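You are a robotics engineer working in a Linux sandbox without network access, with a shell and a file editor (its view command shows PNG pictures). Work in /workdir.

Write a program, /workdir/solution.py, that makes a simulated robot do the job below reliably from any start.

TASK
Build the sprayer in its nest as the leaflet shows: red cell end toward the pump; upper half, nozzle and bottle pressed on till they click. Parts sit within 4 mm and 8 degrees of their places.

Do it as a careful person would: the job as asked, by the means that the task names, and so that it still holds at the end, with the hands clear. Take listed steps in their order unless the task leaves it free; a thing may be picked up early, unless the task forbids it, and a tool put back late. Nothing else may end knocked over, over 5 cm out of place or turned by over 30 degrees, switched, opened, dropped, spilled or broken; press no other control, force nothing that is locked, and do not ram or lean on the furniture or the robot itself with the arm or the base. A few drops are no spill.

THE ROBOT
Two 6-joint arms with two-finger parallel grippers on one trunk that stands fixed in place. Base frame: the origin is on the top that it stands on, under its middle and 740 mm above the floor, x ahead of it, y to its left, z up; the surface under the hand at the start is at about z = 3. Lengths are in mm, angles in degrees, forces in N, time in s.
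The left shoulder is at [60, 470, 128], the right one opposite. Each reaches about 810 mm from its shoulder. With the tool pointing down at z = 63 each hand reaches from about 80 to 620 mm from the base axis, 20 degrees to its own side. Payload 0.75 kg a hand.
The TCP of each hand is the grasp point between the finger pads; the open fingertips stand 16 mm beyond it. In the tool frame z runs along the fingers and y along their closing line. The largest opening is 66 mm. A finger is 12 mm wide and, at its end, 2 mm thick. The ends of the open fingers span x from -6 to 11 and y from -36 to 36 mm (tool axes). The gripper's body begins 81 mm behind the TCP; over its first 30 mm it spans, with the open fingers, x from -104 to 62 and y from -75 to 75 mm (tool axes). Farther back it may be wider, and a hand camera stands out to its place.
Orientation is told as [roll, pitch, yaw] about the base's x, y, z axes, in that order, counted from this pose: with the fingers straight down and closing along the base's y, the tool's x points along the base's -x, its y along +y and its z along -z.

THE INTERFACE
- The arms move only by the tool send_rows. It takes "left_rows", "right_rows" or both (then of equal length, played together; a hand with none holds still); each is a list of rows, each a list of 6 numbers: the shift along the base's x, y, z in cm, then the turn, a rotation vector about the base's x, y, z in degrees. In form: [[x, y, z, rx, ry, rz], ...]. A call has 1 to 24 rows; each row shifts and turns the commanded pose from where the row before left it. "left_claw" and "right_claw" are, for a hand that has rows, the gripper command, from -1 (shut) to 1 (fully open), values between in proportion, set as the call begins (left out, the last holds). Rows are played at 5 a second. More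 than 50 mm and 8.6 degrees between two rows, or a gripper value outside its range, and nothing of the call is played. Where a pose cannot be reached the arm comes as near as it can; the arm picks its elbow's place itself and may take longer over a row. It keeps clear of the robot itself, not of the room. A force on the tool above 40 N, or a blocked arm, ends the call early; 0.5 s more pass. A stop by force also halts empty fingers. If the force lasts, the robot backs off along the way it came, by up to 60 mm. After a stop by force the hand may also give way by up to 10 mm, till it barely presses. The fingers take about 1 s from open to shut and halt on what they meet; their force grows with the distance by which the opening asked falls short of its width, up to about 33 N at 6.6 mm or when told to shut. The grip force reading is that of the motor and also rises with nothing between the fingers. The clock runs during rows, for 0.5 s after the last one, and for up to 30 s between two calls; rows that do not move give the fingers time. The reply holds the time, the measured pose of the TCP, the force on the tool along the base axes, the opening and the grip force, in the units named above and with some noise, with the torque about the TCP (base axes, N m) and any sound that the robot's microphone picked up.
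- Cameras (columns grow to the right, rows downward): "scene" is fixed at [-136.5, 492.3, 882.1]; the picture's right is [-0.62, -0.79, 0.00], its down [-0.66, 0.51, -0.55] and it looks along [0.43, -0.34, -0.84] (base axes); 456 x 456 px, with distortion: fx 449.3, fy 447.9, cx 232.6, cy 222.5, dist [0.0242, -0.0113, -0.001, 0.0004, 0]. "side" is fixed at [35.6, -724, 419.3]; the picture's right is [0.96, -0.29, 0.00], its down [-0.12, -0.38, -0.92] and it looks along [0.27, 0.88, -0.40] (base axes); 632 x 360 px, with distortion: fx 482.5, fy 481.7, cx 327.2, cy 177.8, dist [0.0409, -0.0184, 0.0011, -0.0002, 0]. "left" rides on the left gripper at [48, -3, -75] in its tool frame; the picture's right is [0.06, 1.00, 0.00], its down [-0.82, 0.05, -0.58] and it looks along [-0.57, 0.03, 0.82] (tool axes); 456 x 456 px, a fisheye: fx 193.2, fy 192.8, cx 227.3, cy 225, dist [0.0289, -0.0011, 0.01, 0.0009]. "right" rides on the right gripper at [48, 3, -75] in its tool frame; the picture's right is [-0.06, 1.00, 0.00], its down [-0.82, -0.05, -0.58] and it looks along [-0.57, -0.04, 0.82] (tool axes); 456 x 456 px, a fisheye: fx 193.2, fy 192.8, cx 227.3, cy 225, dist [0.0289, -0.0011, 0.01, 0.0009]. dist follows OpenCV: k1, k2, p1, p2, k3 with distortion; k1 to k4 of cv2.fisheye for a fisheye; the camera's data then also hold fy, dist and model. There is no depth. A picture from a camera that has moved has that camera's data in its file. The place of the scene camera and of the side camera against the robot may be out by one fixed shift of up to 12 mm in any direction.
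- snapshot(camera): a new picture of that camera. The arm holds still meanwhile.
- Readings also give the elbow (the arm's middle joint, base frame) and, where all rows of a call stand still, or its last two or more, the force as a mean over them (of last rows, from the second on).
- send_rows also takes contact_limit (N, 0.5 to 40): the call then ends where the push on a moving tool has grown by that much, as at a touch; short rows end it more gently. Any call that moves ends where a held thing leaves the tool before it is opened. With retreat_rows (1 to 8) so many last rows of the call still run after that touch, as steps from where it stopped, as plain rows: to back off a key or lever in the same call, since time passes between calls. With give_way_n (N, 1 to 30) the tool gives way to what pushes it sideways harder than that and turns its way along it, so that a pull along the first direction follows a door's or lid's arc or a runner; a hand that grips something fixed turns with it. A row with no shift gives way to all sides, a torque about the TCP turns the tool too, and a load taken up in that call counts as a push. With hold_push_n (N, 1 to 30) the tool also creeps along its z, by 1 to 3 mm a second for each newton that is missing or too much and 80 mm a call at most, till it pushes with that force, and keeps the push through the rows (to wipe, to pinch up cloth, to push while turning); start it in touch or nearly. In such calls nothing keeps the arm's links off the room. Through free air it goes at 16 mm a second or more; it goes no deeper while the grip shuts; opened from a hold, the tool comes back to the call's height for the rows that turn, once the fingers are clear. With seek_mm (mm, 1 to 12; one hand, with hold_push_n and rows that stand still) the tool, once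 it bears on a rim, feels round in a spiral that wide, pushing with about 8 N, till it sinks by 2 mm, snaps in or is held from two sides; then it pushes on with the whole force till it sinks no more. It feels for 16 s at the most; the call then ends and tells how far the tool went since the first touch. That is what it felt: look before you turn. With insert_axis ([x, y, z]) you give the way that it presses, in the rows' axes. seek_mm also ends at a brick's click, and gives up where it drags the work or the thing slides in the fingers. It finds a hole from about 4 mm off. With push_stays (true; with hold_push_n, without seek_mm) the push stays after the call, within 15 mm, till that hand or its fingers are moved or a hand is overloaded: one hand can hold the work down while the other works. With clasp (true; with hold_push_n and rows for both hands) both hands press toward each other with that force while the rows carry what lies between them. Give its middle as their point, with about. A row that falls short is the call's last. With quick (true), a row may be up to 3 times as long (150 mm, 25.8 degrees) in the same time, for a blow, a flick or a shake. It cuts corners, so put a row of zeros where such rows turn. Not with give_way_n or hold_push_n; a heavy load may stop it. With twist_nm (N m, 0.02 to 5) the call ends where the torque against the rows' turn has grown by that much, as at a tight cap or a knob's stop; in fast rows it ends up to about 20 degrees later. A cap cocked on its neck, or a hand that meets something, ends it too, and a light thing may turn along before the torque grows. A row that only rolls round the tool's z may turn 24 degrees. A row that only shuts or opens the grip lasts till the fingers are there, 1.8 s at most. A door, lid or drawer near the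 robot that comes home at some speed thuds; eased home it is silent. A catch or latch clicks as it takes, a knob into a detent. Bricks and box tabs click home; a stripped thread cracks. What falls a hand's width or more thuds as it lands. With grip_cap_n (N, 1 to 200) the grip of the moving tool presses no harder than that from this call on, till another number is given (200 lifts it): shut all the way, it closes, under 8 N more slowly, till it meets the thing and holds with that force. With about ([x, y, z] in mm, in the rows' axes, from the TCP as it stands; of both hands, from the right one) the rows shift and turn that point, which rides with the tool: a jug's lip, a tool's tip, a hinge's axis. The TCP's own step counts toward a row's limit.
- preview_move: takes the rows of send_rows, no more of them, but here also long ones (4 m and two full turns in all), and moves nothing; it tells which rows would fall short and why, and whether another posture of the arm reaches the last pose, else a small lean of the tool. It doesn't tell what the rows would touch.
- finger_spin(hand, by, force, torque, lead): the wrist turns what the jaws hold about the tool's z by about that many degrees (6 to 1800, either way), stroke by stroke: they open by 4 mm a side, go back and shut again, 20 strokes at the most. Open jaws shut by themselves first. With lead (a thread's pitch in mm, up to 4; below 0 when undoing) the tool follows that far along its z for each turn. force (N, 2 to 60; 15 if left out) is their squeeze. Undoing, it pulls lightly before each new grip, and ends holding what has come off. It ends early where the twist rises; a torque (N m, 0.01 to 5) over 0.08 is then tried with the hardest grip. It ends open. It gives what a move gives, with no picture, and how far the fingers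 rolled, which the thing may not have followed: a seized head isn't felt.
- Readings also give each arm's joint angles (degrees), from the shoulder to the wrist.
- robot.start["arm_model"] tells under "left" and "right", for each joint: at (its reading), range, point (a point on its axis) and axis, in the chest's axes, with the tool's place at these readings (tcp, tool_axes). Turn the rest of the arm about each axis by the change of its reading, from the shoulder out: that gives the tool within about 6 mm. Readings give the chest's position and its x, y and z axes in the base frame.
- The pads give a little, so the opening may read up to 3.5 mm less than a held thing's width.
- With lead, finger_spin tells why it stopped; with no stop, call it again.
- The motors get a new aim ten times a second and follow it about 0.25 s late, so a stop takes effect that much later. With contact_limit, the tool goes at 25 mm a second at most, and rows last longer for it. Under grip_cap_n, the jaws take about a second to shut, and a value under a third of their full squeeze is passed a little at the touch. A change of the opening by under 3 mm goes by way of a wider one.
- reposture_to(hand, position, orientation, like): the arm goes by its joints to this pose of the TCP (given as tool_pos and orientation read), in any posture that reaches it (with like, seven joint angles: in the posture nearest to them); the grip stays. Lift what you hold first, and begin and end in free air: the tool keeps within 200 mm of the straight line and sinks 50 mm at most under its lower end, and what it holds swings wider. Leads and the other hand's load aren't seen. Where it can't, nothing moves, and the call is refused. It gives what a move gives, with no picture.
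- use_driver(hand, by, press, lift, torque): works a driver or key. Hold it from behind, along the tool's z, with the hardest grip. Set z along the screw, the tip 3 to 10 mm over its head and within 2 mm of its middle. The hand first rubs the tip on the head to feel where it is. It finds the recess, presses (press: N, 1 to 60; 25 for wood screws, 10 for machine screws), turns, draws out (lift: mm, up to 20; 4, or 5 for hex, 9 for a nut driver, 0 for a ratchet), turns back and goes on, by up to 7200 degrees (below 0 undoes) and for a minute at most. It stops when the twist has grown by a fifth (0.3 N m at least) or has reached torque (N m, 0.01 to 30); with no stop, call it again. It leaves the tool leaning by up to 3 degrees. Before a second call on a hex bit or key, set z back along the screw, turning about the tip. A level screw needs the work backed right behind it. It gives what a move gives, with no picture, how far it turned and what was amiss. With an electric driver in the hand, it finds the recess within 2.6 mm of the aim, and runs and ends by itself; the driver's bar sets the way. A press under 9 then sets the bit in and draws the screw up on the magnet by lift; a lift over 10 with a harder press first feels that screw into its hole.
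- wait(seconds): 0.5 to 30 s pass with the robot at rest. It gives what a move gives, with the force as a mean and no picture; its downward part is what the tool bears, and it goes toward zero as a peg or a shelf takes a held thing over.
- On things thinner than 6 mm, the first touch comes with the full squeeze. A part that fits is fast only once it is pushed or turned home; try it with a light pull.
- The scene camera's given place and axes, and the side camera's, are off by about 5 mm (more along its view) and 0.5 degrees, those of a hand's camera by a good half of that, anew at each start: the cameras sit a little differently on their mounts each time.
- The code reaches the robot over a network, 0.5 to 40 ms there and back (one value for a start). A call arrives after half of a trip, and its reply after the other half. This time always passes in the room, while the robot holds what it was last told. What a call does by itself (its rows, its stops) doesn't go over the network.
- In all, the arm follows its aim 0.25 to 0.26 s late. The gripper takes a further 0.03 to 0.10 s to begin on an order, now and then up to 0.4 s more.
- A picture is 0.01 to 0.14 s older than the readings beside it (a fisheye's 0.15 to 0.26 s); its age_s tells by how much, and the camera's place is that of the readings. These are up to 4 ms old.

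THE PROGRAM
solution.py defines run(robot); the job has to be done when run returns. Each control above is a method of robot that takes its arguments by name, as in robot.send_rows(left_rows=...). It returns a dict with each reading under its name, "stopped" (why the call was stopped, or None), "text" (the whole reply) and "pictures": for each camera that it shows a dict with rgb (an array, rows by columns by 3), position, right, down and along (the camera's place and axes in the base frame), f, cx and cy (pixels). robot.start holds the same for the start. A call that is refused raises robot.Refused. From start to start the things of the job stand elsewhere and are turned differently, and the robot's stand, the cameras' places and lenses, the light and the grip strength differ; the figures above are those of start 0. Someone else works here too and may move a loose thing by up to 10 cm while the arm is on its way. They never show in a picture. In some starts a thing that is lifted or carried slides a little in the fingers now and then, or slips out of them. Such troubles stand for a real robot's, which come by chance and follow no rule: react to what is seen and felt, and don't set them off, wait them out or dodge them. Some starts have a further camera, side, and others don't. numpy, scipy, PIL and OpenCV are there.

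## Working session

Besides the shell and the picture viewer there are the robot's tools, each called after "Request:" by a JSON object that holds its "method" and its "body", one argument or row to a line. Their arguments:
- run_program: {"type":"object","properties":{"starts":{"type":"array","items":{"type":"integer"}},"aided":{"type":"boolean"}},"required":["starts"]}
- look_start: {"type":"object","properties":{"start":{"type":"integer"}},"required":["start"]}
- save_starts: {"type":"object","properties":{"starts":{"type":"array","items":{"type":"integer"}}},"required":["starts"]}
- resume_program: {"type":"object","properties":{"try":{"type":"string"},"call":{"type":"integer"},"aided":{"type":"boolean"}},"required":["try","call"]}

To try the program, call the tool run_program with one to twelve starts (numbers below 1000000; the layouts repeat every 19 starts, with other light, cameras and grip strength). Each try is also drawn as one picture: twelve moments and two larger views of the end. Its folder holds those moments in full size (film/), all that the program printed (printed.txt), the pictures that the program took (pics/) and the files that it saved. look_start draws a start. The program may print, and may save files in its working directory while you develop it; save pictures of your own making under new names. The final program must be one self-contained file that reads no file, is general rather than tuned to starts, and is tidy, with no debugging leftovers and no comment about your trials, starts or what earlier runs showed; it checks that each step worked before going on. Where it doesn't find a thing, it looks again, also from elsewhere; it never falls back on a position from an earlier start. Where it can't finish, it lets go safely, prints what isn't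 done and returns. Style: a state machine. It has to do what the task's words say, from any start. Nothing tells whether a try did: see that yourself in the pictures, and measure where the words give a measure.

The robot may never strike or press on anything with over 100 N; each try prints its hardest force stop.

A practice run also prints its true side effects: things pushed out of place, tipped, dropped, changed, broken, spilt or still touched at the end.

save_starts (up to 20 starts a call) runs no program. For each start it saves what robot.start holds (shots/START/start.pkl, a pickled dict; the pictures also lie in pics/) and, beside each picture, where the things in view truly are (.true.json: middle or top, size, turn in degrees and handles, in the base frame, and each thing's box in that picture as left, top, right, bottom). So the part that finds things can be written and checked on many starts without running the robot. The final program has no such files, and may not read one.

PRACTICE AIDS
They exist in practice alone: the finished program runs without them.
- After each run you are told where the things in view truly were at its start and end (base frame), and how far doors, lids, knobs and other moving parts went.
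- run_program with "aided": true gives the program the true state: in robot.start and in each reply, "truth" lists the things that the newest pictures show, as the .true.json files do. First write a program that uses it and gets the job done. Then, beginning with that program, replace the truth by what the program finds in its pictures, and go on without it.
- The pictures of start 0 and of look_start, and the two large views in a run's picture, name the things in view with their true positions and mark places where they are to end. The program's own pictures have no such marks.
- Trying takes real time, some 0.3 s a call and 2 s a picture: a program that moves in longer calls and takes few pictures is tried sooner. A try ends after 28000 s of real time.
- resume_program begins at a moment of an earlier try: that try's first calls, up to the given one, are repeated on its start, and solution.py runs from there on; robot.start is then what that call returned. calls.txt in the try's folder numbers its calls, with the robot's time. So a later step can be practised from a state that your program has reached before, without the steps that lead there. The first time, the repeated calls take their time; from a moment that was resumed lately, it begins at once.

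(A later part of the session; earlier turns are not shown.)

```bash
cd /workdir && cat src/g*.py
```

```text
# ---------------------------------------------------------------- the job

class Job(Bench):
    """The state machine. Each state is a method that gives the next one, or raises Trouble."""

    PATIENCE, GROOVE = 11, 2.2

    def __init__(self, robot):
        super().__init__(robot)
        self.thing, self.arm, self.parking = self.nest, None, None
        self.stocked = [thing for thing in self.things.values() if thing.part.stock is not None]
        self.setbacks = dict.fromkeys(self.world.things, 0)
        self.inspected, self.verdicts, self.done = False, {}, False
        self.nudges, self.turns, self.rakes, self.centrings = 0, 0, 0, 0

    def run(self):
        state = self.take_bearings
        while state:
            dbg('STATE', state.__name__, self.thing.name, 'call', len(self.robot.log) - 1)  #DEV
            checkpoint(self, state.__name__)  #DEV
            try:
                state = state()
            except (Trouble, self.robot.Refused) as trouble:
                print('Setback:', trouble)
                dbg('SETBACK', trouble)  #DEV
                self.setbacks[self.thing] += 1
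                onward = self.recover if self.setbacks[self.thing] <= self.PATIENCE else self.give_up
                state = {self.give_up: self.withdraw, self.withdraw: None}.get(state, onward)

    # ---- where things belong

    def target(self, thing):
        if self.lower in self.seated and thing is not self.lower:
            return self.lower.pose @ thing.part.seat
        return self.nest.pose @ HOUSING_IN_NEST @ thing.part.seat

    def offset(self, thing):
        """How far a part is from its place, along and about its own axes."""
        return gap(inv(self.target(thing)) @ thing.pose, np.eye(4)) * thing.freedom

    def sits(self, thing, aside, proud, askew):
        """Whether the pictures put a part this near to its place."""
        off = self.offset(thing)
        dbg('   offset', thing.name, off.round(1), self.robot.rel(thing.name))  #DEV
        return norm(off[:2]) < aside and off[2] < proud and norm(off[3:]) < askew

    def latches(self):
        """The seated parts that should each have given one click."""
        return [thing for thing in self.seated if thing is self.upper or thing.part.entry is not None]

    def book(self, thing):
        """Count a part as seated."""
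        self.seated.append(thing)
        if thing is self.lower:
            thing.freedom = np.array([1, 1, 0, 0, 0, 1.0])
            level = frame((*thing.own[:2, 3], HOUSING_IN_NEST[2, 3]), (0, 0, heading(thing.own)))
            self.world.suppose(thing, level, np.ones(6))
        if thing is self.upper:
            self.upper.known, self.lower.shape = False, CLOSED

    def unbook(self, thing):
        """Count a part as lying loose about its seat."""
        self.seated.remove(thing)
        if thing is self.lower:
            thing.freedom, self.verdicts = np.ones(6), {}
        if thing is self.upper:
            self.lower.shape = LOWER
        self.world.suppose(thing, self.target(thing), np.full(6, 2))

    def miss(self, *things):
        """Count parts that are not seen in their seats as lost."""
        for self.thing in things:
            self.unbook(self.thing)
            self.thing.known = False
        raise Trouble('the %s has left its seat' % self.thing.name)

    def patch(self, thing, pose, margin):
        """Points that cover the ground under a thing and a margin round it, which is wider at the pump's pipes."""
        low, high = thing.shape.points.min(0) - margin, thing.shape.points.max(0) + margin
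        high[0] += 0.65 * margin * (thing is self.pump)
        spread = [np.linspace(low[k], high[k], int((high[k] - low[k]) / 6) + 2) for k in range(3)]
        grid = np.stack(np.meshgrid(*spread), -1).reshape(-1, 3)
        return np.unique((carry(pose, grid) * [1, 1, 0] / 6).round(), axis=0) * 6

    def in_the_way(self, thing):
        return self.relief(self.patch(thing, thing.pose, 20), [(LOWER, self.target(self.lower))]).max() > 0

    def free_places(self, thing, aside=0):
        """Poses in which a part can be put down on level ground, clear of everything; roomy and near ones first.

        There is also room for a hand that leans over this far to the part's left.
        """
        bodies = self.surroundings(thing) + [(LOWER, self.target(self.lower))]
        spots = [carry(self.nest.own, (x, y, 0)) for x in range(-200, 261, 25) for y in range(-150, 451, 25)]
        spots.sort(key=lambda spot: norm(spot - self.nest.own[:3, 3]) + 0.5 * norm(spot - thing.pose[:3, 3])
                   + 2 * max(230 - norm(spot), 0))
        aim = heading(self.target(thing))
        for margin, spot in itertools.product((22, 10), spots):
            if np.ptp(self.relief(spot + (margin - 4) * box(-1, 1, -1, 1, 0, 0), bodies)) < 0.5:
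                for yaw in (aim, aim + 90, aim - 90, heading(thing.pose)):
                    pose = frame(spot, (0, 0, yaw)) @ thing.part.rest
                    points = self.patch(thing, pose, margin)
                    ground = self.relief(points, bodies)
                    tallest = self.relief(points + aside * pose[:3, 1], bodies).max()
                    if np.ptp(ground) < 0.5 and ground[0] < 10 and tallest < 14 and not self.intrusion(points):
                        yield raised(pose, ground[0])

    def spanned(self, *poses):
        """Whether there is one arm that stands near enough to each of these poses."""
        distances = np.array([[norm(pose[:2, 3] - arm.pivots[0, :2]) for arm in self.arms] for pose in poses])
        return (distances <= np.maximum(distances.min(1, keepdims=True), 690)).all(0).any()

    def relay(self, thing, roll=0):
        """The best free place to put a part down at, rolled that far, on its way to its seat: cost, way and pose."""
        best = 12, None, None
        places = (pose for pose in self.free_places(thing, -1.6 * roll)
                  if self.spanned(thing.pose, pose) and self.spanned(pose, self.target(thing)))
        for number, pose in enumerate(itertools.islice(places, 80)):
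            onward = self.plan(thing, pose, self.target(thing))[0] + number / 30
            if onward < best[0]:
                cost, way = self.plan(thing, thing.pose, pose @ spin(x=roll))
                best = min(best, (cost + onward, way, pose), key=lambda option: option[0])
            if best[0] < 1 + number / 8:
                break
        return best

    def place_within_reach(self, arm):
        """A free place that the arm can reach with what it holds, or None; a nozzle or bottle goes back on the tray."""
        part = arm.held.part
        cradle = [] if part.entry is None else [self.nest.own @ part.stock]
        poses = itertools.chain(cradle, itertools.islice(self.free_places(arm.held), 200))
        for pose in poses:
            tool = pose @ self.carriage(arm)
            if arm.posture(tool, 3) is not None and self.cramped(tool) < 20:
                return pose
        return None

    def wedged(self, thing):
        """Whether this is a cell or pump outside the housing that has to be rolled out before it can be gripped."""
        if not (thing.known and thing.part.drop) or self.walled(thing.pose) or self.rakes > 5:
            return False
        return (len(thing.tried) > 1 or self.plan(thing, thing.pose, thing.pose)[0] > 7) and any(self.strokes(thing))

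    def strokes(self, thing):
        """Ways for shut fingertips to roll a round part over free ground: cost, arm, first pose of the tool, stroke."""
        bodies, radius = self.surroundings(thing), thing.shape.points[:, 2].max()
        for side in (90, -90):
            onward, length = frame(thing.pose[:3, 3], (0, 0, heading(thing.pose) + side)), 0
            while length < 45 and np.ptp(self.relief(
                    self.patch(thing, moved(thing.pose, (length + 15) * onward[:3, 0]), 0), bodies)) < 0.5:
                length += 15
            end = moved(thing.pose, length * onward[:3, 0])
            then = self.plan(thing, end, end)[0] - length / 15 + norm(end[:3, 3] - self.nest.own[:3, 3]) / 100
            for back, lean, yaw in itertools.product((8, 5, 2, -1) if length else (), (0, 20), (0, 90, 180, -90)):
                tool = onward @ frame((-radius - back, 0, 0), (0, lean, 0)) @ spin(z=yaw) @ DOWN @ frame(-FINGERTIP)
                lift = self.buried(tool, [0], bodies + [(thing.shape, thing.pose)])
                tool, stroke = raised(tool, lift), (back + length) * onward[:3, 0]
                cost = then + lift + (lean - back) / 20 + self.cramped(tool) / 4
                for arm in self.arms if lift < radius - 1.5 and self.cramped(tool) < 20 else ():
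                    if all(arm.posture(moved(tool, step), 2) is not None for step in ((0, 0, 0), (0, 0, 25), stroke)):
                        yield cost, arm, tool, stroke

    # ---- steps that several states share

    def holding(self, height, shift=(0, 0, 0)):
        """The tool pose that has the held part at a height over its place, shifted along its own axes."""
        return raised(self.target(self.thing) @ frame(shift), height) @ inv(self.thing.own)

    def run_up(self, thing, back, height=0.3, aside=0.0):
        """The tool pose that has a held nozzle or bottle this far short of its place, slewed to clear the stand."""
        entry = thing.part.entry
        tip = entry * (thing.shape.points @ entry).max()
        shift = np.cross((0, 0, aside), entry) - entry * back + (0, 0, height)
        for slew in sorted(range(-20, 21), key=abs):
            pose = self.target(thing) @ frame(tip + shift, (0, 0, slew)) @ frame(-tip)
            if norm(carry(pose, thing.shape.points)[:, :2]).min() > self.STAND:
                break
        return pose @ inv(thing.own)

    def pick_up(self, way):
        self.arm = way[0]
        self.pinch(self.thing, *way)
        self.nudges, self.verdicts = 0, {}
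        self.rise(self.arm)
        self.watch(self.arm)

    def rise(self, arm):
        """Lift the hand; a nozzle or bottle that is on the sprayer is first drawn off it."""
        thing = arm.held
        if thing and thing.part.entry is not None and norm(self.offset(thing)[:3]) < thing.part.free - 4:
            self.draw_off(arm)
        self.hover(arm, raised(arm.pose(), 10), 4, learn=0)
        self.hover(arm, raised(arm.pose(), max(70 - arm.pose()[2, 3], 0)), 15, still=2)

    def draw_off(self, arm):
        """Take the held nozzle or bottle back along its way on, till it is clear."""
        part = arm.held.part
        if self.offset(arm.held)[:3] @ part.entry > -10:
            arm.go(self.run_up(arm.held, 12), 3, learn=0)
        arm.go(self.run_up(arm.held, part.free), 4, still=2, learn=0.3)

    def thrust(self, aside):
        """Line the held nozzle or bottle up and move it along its way on, till it clicks, is blocked or strays.

        Gives whether it clicked near its place; another latch may have come undone at the same moment.
        """
        arm, thing, part, snaps = self.arm, self.thing, self.thing.part, self.world.snaps
        arm.settle(self.run_up(thing, part.free, aside=aside), 0.6, (1, 1, 1, 0.4, 0.4, 0.4))
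        self.sits(thing, 0, 0, 0)  #DEV
        way, idle, free_sag = self.target(thing)[:3, :3] @ part.entry, None, arm.sag
        for back in np.r_[np.linspace(part.free, 3, round(part.free / 3))[1:], 1:-22:-2]:
            arm.go(self.run_up(thing, back, aside=aside), 5, still=2 + int(back < 2), learn=0.4 * (back > 2))
            dbg('   push', self.offset(thing).round(1), arm.force.round(1))  #DEV
            idle, ahead = arm.force if idle is None else idle, self.offset(thing)[:3] @ part.entry
            stray = norm(np.cross(gap(self.run_up(thing, -ahead, aside=aside), arm.pose())[:3], way))
            heard = self.world.snaps > snaps or self.world.clicks != len(self.latches())
            if heard or (idle - arm.force) @ way > 13 or ahead > 8 or stray > 4.6:
                break
        arm.sag = free_sag
        self.jostle(2.5)
        return self.world.snaps > snaps and ahead > -6

    def tap(self, shift, lookout=None):
        """Line the held part up over its seat and lower it till it touches. A groove is looked at from beside it."""
        arm, thing, ledge = self.arm, self.thing, self.thing.part.ledge
        weight, height = (1, 1, 0.25, *[0.2 if ledge else 1.3] * 3), 7 if ledge else 8
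        if self.offset(thing)[2] < thing.part.free - 2:
            arm.go(raised(arm.pose(), thing.part.free + 2 - self.offset(thing)[2]), 5, still=1, learn=0)
        arm.go(self.holding(thing.part.free, (*ledge[0][:2], shift[2]) if ledge else shift), 8, still=2)
        self.watch(arm, lookout)
        if ledge:
            arm.go(self.holding(thing.part.free, shift), 5, still=2, learn=0.3)
        else:
            arm.settle(self.holding(thing.part.free, shift), 1.5, weight)
            arm.go(moved(self.holding(0, shift), arm.sweep(height)), 5, still=2, learn=0.3)
            self.watch(arm, lookout)
        arm.settle(moved(self.holding(0, shift), arm.sweep(height)), 0.5 if ledge else 0.6, weight)
        arm.touch_down(max(self.offset(thing)[2], height) + 10, 5)
        self.jostle()

    def bring(self, shift=(0, 0, 0)):
        """Carry the held part to just over its seat."""
        self.travel(self.arm, self.holding(self.thing.part.free + 22, shift))
        lookout = self.post_lookout(self.arm, self.target(self.thing)) if self.thing is self.upper else None
        if lookout:
            self.world.loosen(self.thing, np.full(6, 1.5))
        self.watch(self.arm, lookout)
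        self.hover(self.arm, self.holding(self.thing.part.free + 9, np.divide(shift, 2)), 12, still=2)
        return lookout

    def seating(self):
        """The state that takes the held part on."""
        part = self.thing.part
        if self.parking is not None:
            return self.park
        if self.thing is self.upper:
            return self.close
        return self.push if part.entry is not None else self.slot if part.ledge else self.bed if part.drop else self.lay

    def afresh(self):
        """The state that follows with empty hands. After trouble with an inner part, the housing is looked over."""
        inner = self.lower in self.seated and (self.thing.part.drop or self.thing.part.ledge)
        return self.inspect if inner and self.setbacks[self.thing] else self.choose

    # ---- states

    def take_bearings(self):
        """Calibrate both hand cameras on their fingers and on the nest."""
        views = {}
        for arm in self.arms:
            arm.sync()
            for _ in range(4):
                views[arm] = arm.snap()
                if self.calibrate(arm, views[arm]):
                    break
                arm.go(moved(arm.pose(), (-30, 0, 0)), still=3, opening=66)
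            else:
                views[arm] = arm.snap()
        for arm in reversed(self.arms):
            inward = -np.sign(arm.pivots[0, 1])
            for y, enough in ((-130, 0.87), (0, 0.82), (-250, 0.75), (100, 0.7), (None, 0.65)):
< truncated lines 284-343 >
...0), (55, -45, 0), (90, 0, 0)):
            arm, view = self.peer(carry(pump.pose, spot), 140)
            if arm and pump in self.study(arm, view, pump):
                merits += [pipes(view, pump.pose @ spin(x=roll), self.blocker(view, [arm.fingers])) for roll in rolls]
            dbg('   rolls', merits.round().astype(int), self.robot.rel('pump'))  #DEV
            if np.diff(np.sort(merits))[-1] > 35:
                break
        if merits.max() > merits[rolls == 0] + 20 and self.turns < 12:
            back = -30 * np.sign(rolls[merits.argmax()])
            _, way, self.parking = self.relay(pump, back)
            if way:
                self.pick_up(way)
                pump.own, self.turns = pump.own @ spin(x=-back), self.turns + 1
                return self.park
        return self.fetch

    def fetch(self):
        """Pick the part up for its seat. A leaning hand sees little of a groove, so a free place between may pay."""
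        thing = self.thing
        self.stocked = [other for other in self.stocked if other is not thing]
        cost, way = self.plan(thing, thing.pose, self.target(thing))
        awkward = cost > (3 if thing.part.ledge else 5) and thing.part.entry is None
        rolled = thing is self.pump and way and way[3][1, 2]
        if rolled or awkward and self.relay(thing)[0] + 2 < min(cost, 11):
            return self.move_aside
        if way is None:
            thing.known = False
            raise Trouble('the %s lies where no hand can take it' % thing.name)
        self.pick_up(way)
        return self.seating()

    def move_aside(self):
        """Pick the part up for a free place from which it can go on to its seat."""
        _, way, self.parking = self.relay(self.thing)
        if way is None:
            self.thing.known = False
            raise Trouble('the %s cannot be moved to a free place' % self.thing.name)
        self.pick_up(way)
        return self.park

    def park(self):
        """Put the held part down at its free place."""
        arm, thing = self.arm, self.thing

        def tool(height):
            return raised(self.parking, height) @ self.carriage(arm)
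        self.travel(arm, tool(65 if self.dangles(arm) else 30))
        self.look(arm, thing)
        arm.go(tool(8), 8, still=2)
        arm.settle(tool(7), 1.5)
        arm.touch_down(25, 3)
        self.let_go(arm)
        self.world.suppose(thing, self.parking, (2, 2, 1, 1, 1, 2))
        return self.afresh()

    def lay(self):
        """Lower the lower half into the nest; where it does not go down, lift it, look and try again."""
        shift = np.zeros(3)
        self.bring()
        for _ in range(4):
            self.tap(shift)
            self.watch(self.arm)
            if self.sits(self.lower, 5, 6.5, 4):
                return self.release
            shift[:2] = np.clip(shift[:2] - 0.4 * self.offset(self.lower)[:2], -2, 2)
        raise Trouble('the lower half does not go down into the nest')

    def close(self):
        """Lower the upper half on to the lower one, under the other hand's camera, till it sinks over the plates.

        Seen end on, the half seems a little nearer than it is.
        """
        lookout = self.bring()
        aim = np.array([-0.6, 0.3 + (1.5 * np.sign(lookout.pivots[0, 1]) if lookout else 0), 0])
        self.inspected, shift = False, aim.copy()
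        for attempt, probe in enumerate(np.outer((0, 0, -1.5, 1.3, -3, -1), (0, 1, 0))):
            self.tap(shift + probe, lookout)
            if self.world.clicks > 0:
                return self.release
            self.watch(self.arm, lookout)
            if self.sits(self.upper, 4 + norm(probe), 4.7 if attempt < 5 else 8, 4):
                return self.release
            shift[:2] = np.clip(shift + 0.5 * (aim + probe - self.offset(self.upper)[:3]), aim - 2, aim + 2)[:2]
        raise Trouble('the upper half does not go down on the lower one')

    def bed(self):
        """Lower the cell or pump as far into its bed as the fingers can go, and let it settle."""
        arm, part = self.arm, self.thing.part
        self.bring()
        arm.go(self.holding(part.free), 8, still=2)
        self.watch(arm)
        arm.go(self.holding(part.drop + 1), 4, still=2, learn=0.3)
        self.watch(arm)
        arm.settle(self.holding(part.drop), 0.55, (1, 1, 0.4, 0.2, 0.2, 0.3))
        self.let_go(arm, 1.5)
        return self.check

    def nudge(self):
        """Push a cell or pump whose end has come to rest on a rim along its bed, till it drops in."""
        thing, off = self.thing, self.offset(self.thing)
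        self.nudges += 1
        length, _, radius = thing.shape.points.max(0)
        high_end = np.sign(off[0] - off[4])
        start = carry(thing.part.seat, (high_end * (length + 14), off[1], radius + 2.5))
        arm = self.point_at(start, self.arm)
        if arm:
            self.arm, tool = arm, moved(arm.pose(), carry(self.lower.pose, start) - carry(arm.pose(), FINGERTIP))
            self.shove(arm, tool, -14 * high_end * self.target(thing)[:3, 0])
        return self.check

    def slot(self):
        """Set the collar or a plate into its groove. Its height there is felt against that on the ground beside it."""
        arm, thing = self.arm, self.thing
        beside, step = thing.part.ledge
        across = unit(np.array(beside))
        self.bring(13 * across)
        for _ in range(2):
            self.tap(np.add(beside, (0, 0, 2)))
            if self.offset(thing)[2] < step + 2.5:
                break
        on_ledge, before, shift = arm.q, arm.q, 0.7 * across * np.sign(across @ thing.part.seat[:3, 3])

        def height(q):
            return (arm.pose(q) @ thing.own)[2, 3]
        for attempt, probe in enumerate(np.outer((0, 0, -1.3, 1.3, 0), across)):
            shift[2] = np.clip(height(on_ledge) - step - self.target(thing)[2, 3], -2.5, 4)
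            self.tap(shift + probe)
            self.watch(arm)
            proud, sunk = height(arm.q) - height(on_ledge) + step, height(before) - height(arm.q)
            dbg('   felt', round(proud, 2), round(sunk, 2))  #DEV
            off = self.offset(thing)[:3]
            signs = [abs(proud) < 0.8, attempt > 0 and abs(sunk - self.GROOVE) < 0.75,
                     abs(off @ across) < 1.2, off[2] < 2.3 and not 2 < proud < 4.5]
            if self.sits(thing, 3.2, 8, 10) and sum(signs) > 1 and (attempt or abs(proud) < 1.3):
                return self.release
            before = arm.q
            shift[:2] = np.clip(shift + 0.45 * (probe - off), -3, 3)[:2]
        raise Trouble('the %s does not go down into its groove' % thing.name)

    def push(self):
        """Push the held nozzle or bottle on till it clicks; one that meets a rim is drawn back and lined up again."""
        arm, thing, part = self.arm, self.thing, self.thing.part
        self.travel(arm, self.run_up(thing, part.free, 30))
        self.watch(arm)
        self.hover(arm, self.run_up(thing, part.free, 10), 10, still=2)
        self.watch(arm)
        arm.settle(self.run_up(thing, part.free, 8), 1)
        for probe in (0, 1.5, -1.5):
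            self.draw_off(arm)
            if self.world.clicks == len(self.latches()):
                self.watch(arm)
                if self.thrust(probe):
                    return self.release
            if self.world.clicks > len(self.latches()):
                return self.release
            if self.world.clicks < len(self.latches()):
                raise Trouble('a latch has come undone')
        raise Trouble('the %s does not click' % thing.name)

    def release(self):
        """Let go of a part that is in its place."""
        self.let_go(self.arm)
        return self.check

    def check(self):
        """See that the part that was let go lies in its seat. A click is proof enough."""
        thing = self.thing
        self.jostle()
        self.world.suppose(thing, self.target(thing), (2.5, 2.5, 3, 6, 6, 4) if thing.part.drop else np.full(6, 2))
        if thing is self.upper or thing.part.entry is not None:
            self.book(thing)
            return self.press if thing is self.upper else self.choose
        limits = (5, 4, 2.6) if thing is self.lower else (4.2, 2.7, 7) if thing.part.drop else (3.5, 5.5, 7)
        seen = self.look(self.arm, thing) if thing is not self.lower else {}
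        for turn, enough in ((0, 0.8 if thing.part.ledge else 1), (40, 0.6), (-40, 0.6), (None, 0.55)):
            if seen.get(thing, 0) > enough and self.sits(thing, *limits):
                self.book(thing)
                self.verdicts[thing] = True
                return self.choose if self.lower in seen else self.inspect
            if turn is not None:
                middle = carry(thing.pose, thing.shape.points.mean(0))
                seen = self.survey(middle, turn, thing, slant=22 * bool(thing.part.drop))
        thing.known = thing in seen
        if thing.known and thing.part.drop and self.nudges < 2 and self.sits(thing, 6, 9, 16):
            return self.nudge
        self.verdicts[thing] = False
        raise Trouble('the %s does not lie in its seat' % thing.name)

    def inspect(self):
        """See that the lower half still lies in the nest and, before it is closed, that all parts still lie in it."""
        closing, housing_seen = self.thing is self.upper, False
        doubted = [thing for thing in self.seated
                   if closing and thing is not self.lower and not self.verdicts.get(thing)]
        for turn, y in ((0, 10), (40, -50), (-40, 60)):
            for thing in doubted:
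                self.world.suppose(thing, self.target(thing), np.full(6, 1.5))
            seen = self.survey(carry(self.lower.pose, (-35, y, 0)), turn, *doubted)
            if seen.get(self.lower, 0) > 0.55:
                housing_seen = True
                doubted = [thing for thing in doubted if seen.get(thing, 0) < 0.55
                           or not self.sits(thing, 4.5, 3.5 if thing.part.drop else 5.5, 8)]
                if not doubted:
                    self.inspected = closing
                    return self.choose
        return self.miss(*doubted if housing_seen else [self.lower])

    def press(self):
        """Press the upper half home with shut fingertips, for more rounds if it clicks but springs back.

        If a click is still missing then, the last latch is done over.
        """
        self.thing, before, takes = self.upper, self.world.clicks, False
        for number, point in enumerate(3 * PRESS_POINTS):
            arm = self.point_at(point, self.arm) if takes or number < len(PRESS_POINTS) else None
            if arm:
                self.arm = arm
                arm.touch_down(18, 16)
                takes |= self.world.clicks > before
                self.hover(arm, raised(arm.pose(), 25), 8, learn=0)
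                if self.world.clicks >= min(before + 1, len(self.latches())):
                    return self.choose
        self.thing = self.latches()[-1]
        self.unbook(self.thing)
        raise Trouble('the %s has not clicked' % self.thing.name)

    def review(self):
        """Look the finished sprayer over."""
        outer = [self.things['nozzle'], self.things['bottle']]
        doubted = list(outer)
        for turn in (0, 40, -40):
            self.jostle(1.5)
            for thing in outer:
                self.world.suppose(thing, self.target(thing), np.full(6, 1.5))
            seen = self.survey(carry(self.lower.pose, (-40, -30, 0)), turn, *outer)
            doubted = [thing for thing in doubted if not (thing in seen and self.sits(thing, 4, 4, 8))]
            if not doubted:
                self.done = self.sits(self.lower, 4, 1, 2.5)
                return self.withdraw if self.sits(self.lower, 1.5, 1, 2.5) or self.centrings > 1 else self.centre
        print('The %s has clicked, but is not seen in its place.' % doubted[0].name)
        return self.withdraw

    def centre(self):
        """Bring the sprayer to the middle of the nest's play, by closing the fingers where its handle belongs."""
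        self.thing, self.centrings = self.lower, self.centrings + 1
        way = self.plan(self.upper, self.target(self.lower), self.target(self.lower))[1]
        if way is None:
            return self.withdraw
        arm, grip, hold, _ = way

        def over(height):
            return raised(self.target(self.lower), height) @ hold
        self.travel(arm, over(40), opening=grip.width + 2 * grip.room)
        self.look(arm)
        arm.go(over(14), 10, still=2)
        self.look(arm)
        arm.go(over(0), 5, still=2, learn=0.3)
        arm.settle(over(0), 0.6, (1, 1, 0.6, 0.6, 0.6, 1.2))
        arm.play([], 8, opening=grip.width - 5)
        self.world.suppose(self.lower, self.target(self.lower), np.ones(6))
        self.let_go(arm)
        return self.choose

    def recover(self):
        """Get the hands free of whatever went wrong, and go on from what is left."""
        for arm in self.arms:
            arm.play([], 3)
            if arm.held and arm.opening < arm.grip.width - 4.2:
                self.world.suppose(arm.held, arm.held.pose, np.ones(6))
                arm.held.known, arm.held = False, None
            if arm.held and self.world.clicks > len(self.latches()):
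                return self.release
            if arm.pose()[2, 3] < 65:
                self.rise(arm)
        if not self.nest.known:
            return self.take_bearings
        self.jostle(2.5 * (self.lower in self.seated))
        if not (self.arm and self.arm.held):
            return self.afresh()
        undone = self.world.clicks < len(self.latches()) or self.thing is self.upper and not self.inspected
        if self.parking is None and (undone or self.dangles(self.arm) or self.setbacks[self.thing] % 3 == 0):
            self.parking = self.place_within_reach(self.arm)
            if self.thing is self.lower:
                self.cell.known = self.pump.known = False
        return self.seating()

    def give_up(self):
        """Put down what is held."""
        for arm in self.arms:
            if arm.held and self.world.clicks <= len(self.latches()):
                self.rise(arm)
                self.arm, self.thing, self.parking = arm, arm.held, self.place_within_reach(arm)
                if self.parking is not None:
                    self.park()
        return self.withdraw

    def withdraw(self):
        """Say what is not done, let go and take both hands away."""
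        todo = [name for name, thing in self.things.items() if thing not in self.seated]
        lacking = ', '.join(todo) or 'not all parts hold or sit well'
        print('The sprayer is built.' if self.done else 'Not done: ' + lacking)
        for arm in self.arms:
            if arm.held:
                arm.touch_down(120, 3)
                self.let_go(arm)
        for arm in self.arms:
            self.send_home(arm)
        return None
```

```bash
cd /workdir && sed -n 280,346p src/g*.py; ls runs/075_start300/pics | grep png | head -40 | tr '\n' ' '
```

```text
                views[arm] = arm.snap()
        for arm in reversed(self.arms):
            inward = -np.sign(arm.pivots[0, 1])
            for y, enough in ((-130, 0.87), (0, 0.82), (-250, 0.75), (100, 0.7), (None, 0.65)):
                if self.orient(arm, views[arm], enough) or y is None:
                    break
                self.travel(arm, frame((self.nest.own[0, 3] + 20 if self.nest.known else 240, inward * y, 200)) @ DOWN)
                views[arm] = arm.snap()
        if not self.nest.known:
            raise Trouble('the nest was not found')
        for thing in self.things.values():
            thing.own = self.nest.own @ frame((0, 280 * (thing in (self.lower, self.upper)), 0))
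        return self.choose

    def choose(self):
        """Take the leaflet's next part; but first clear the nest, and look the inside over before it is closed."""
        for thing in self.stocked:
            self.world.suppose(thing, self.nest.own @ thing.part.stock, (1, 1, 0.3, 0.5, 0.5, 1))
        if self.world.clicks < len(self.latches()):
            return self.press
        todo = [thing for thing in self.things.values() if thing not in self.seated]
        if not todo:
            return self.review
        self.thing, self.parking = todo[0], None
        if self.thing is self.upper and not self.inspected:
            if not self.upper.known:
                return self.find
            return self.move_aside if self.in_the_way(self.upper) else self.inspect
        if self.thing is self.lower and self.lower.known:
            for thing in sorted((self.cell, self.pump, self.upper), key=lambda other: other.known):
                if thing not in self.seated and (not thing.known or self.in_the_way(thing)):
                    self.thing = thing
                    return self.rake if self.wedged(thing) else self.move_aside if thing.known else self.find
        if not self.thing.known:
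            return self.find
        return self.rake if self.wedged(self.thing) else self.unroll if self.thing is self.pump else self.fetch

    def find(self):
        """Find the part; a lower half, cell or pump that lies about its seat may not have to be taken up again."""
        thing, self.arm = self.thing, self.search(self.thing)
        if self.arm is None:
            print('The %s was not found.' % thing.name)
            return self.give_up
        due = thing is self.lower or self.lower in self.seated and thing.part.drop
        return self.check if due and thing not in self.verdicts and self.sits(thing, 6, 9, 16) else self.choose

    def rake(self):
        """Roll the cell or pump sideways with shut fingertips, to where it can be gripped."""
        thing, self.rakes = self.thing, self.rakes + 1
        _, self.arm, tool, stroke = min(self.strokes(thing), key=lambda option: option[0])
        dbg('   rake', self.arm.side, carry(tool, FINGERTIP) - thing.pose[:3, 3], tool[:3, 1:3].T.round(1).tolist(), stroke)  #DEV
        tool = inv(thing.pose) @ tool
        self.travel(self.arm, raised(thing.pose @ tool, 25), opening=40)
        if thing in self.look(self.arm, thing):
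            self.arm.play([], 5, opening=0)
            self.shove(self.arm, thing.pose @ tool, stroke)
            thing.own, thing.tried = moved(thing.own, stroke), []
        thing.known = False
        return self.choose

    def unroll(self):
        """See how far the pump has rolled about its axis; if it has, pick it up to be set down one facet back."""
        pump, rolls, merits = self.pump, np.arange(-150, 181, 30), np.zeros(12)
        for spot in ((55, 45, 0), (55, -45, 0), (90, 0, 0)):
            arm, view = self.peer(carry(pump.pose, spot), 140)
            if arm and pump in self.study(arm, view, pump):
                merits += [pipes(view, pump.pose @ spin(x=roll), self.blocker(view, [arm.fingers])) for roll in rolls]
000_left.png 000_right.png 000_scene.png 000_side.png 002_left.png 004_right.png 008_left.png 011_left.png 013_left.png 017_right.png 021_left.png 024_left.png 028_right.png 031_right.png 035_left.png 038_left.png 040_left.png 044_right.png 048_left.png 052_right.png 056_left.png 059_left.png 067_left.png 070_left.png 073_left.png 076_left.png 098_left.png 105_left.png 109_right.png 111_right.png 118_right.png 120_right.png 135_left.png 142_left.png 145_right.png 149_left.png 151_left.png 163_left.png 165_left.png 169_left.png 
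```

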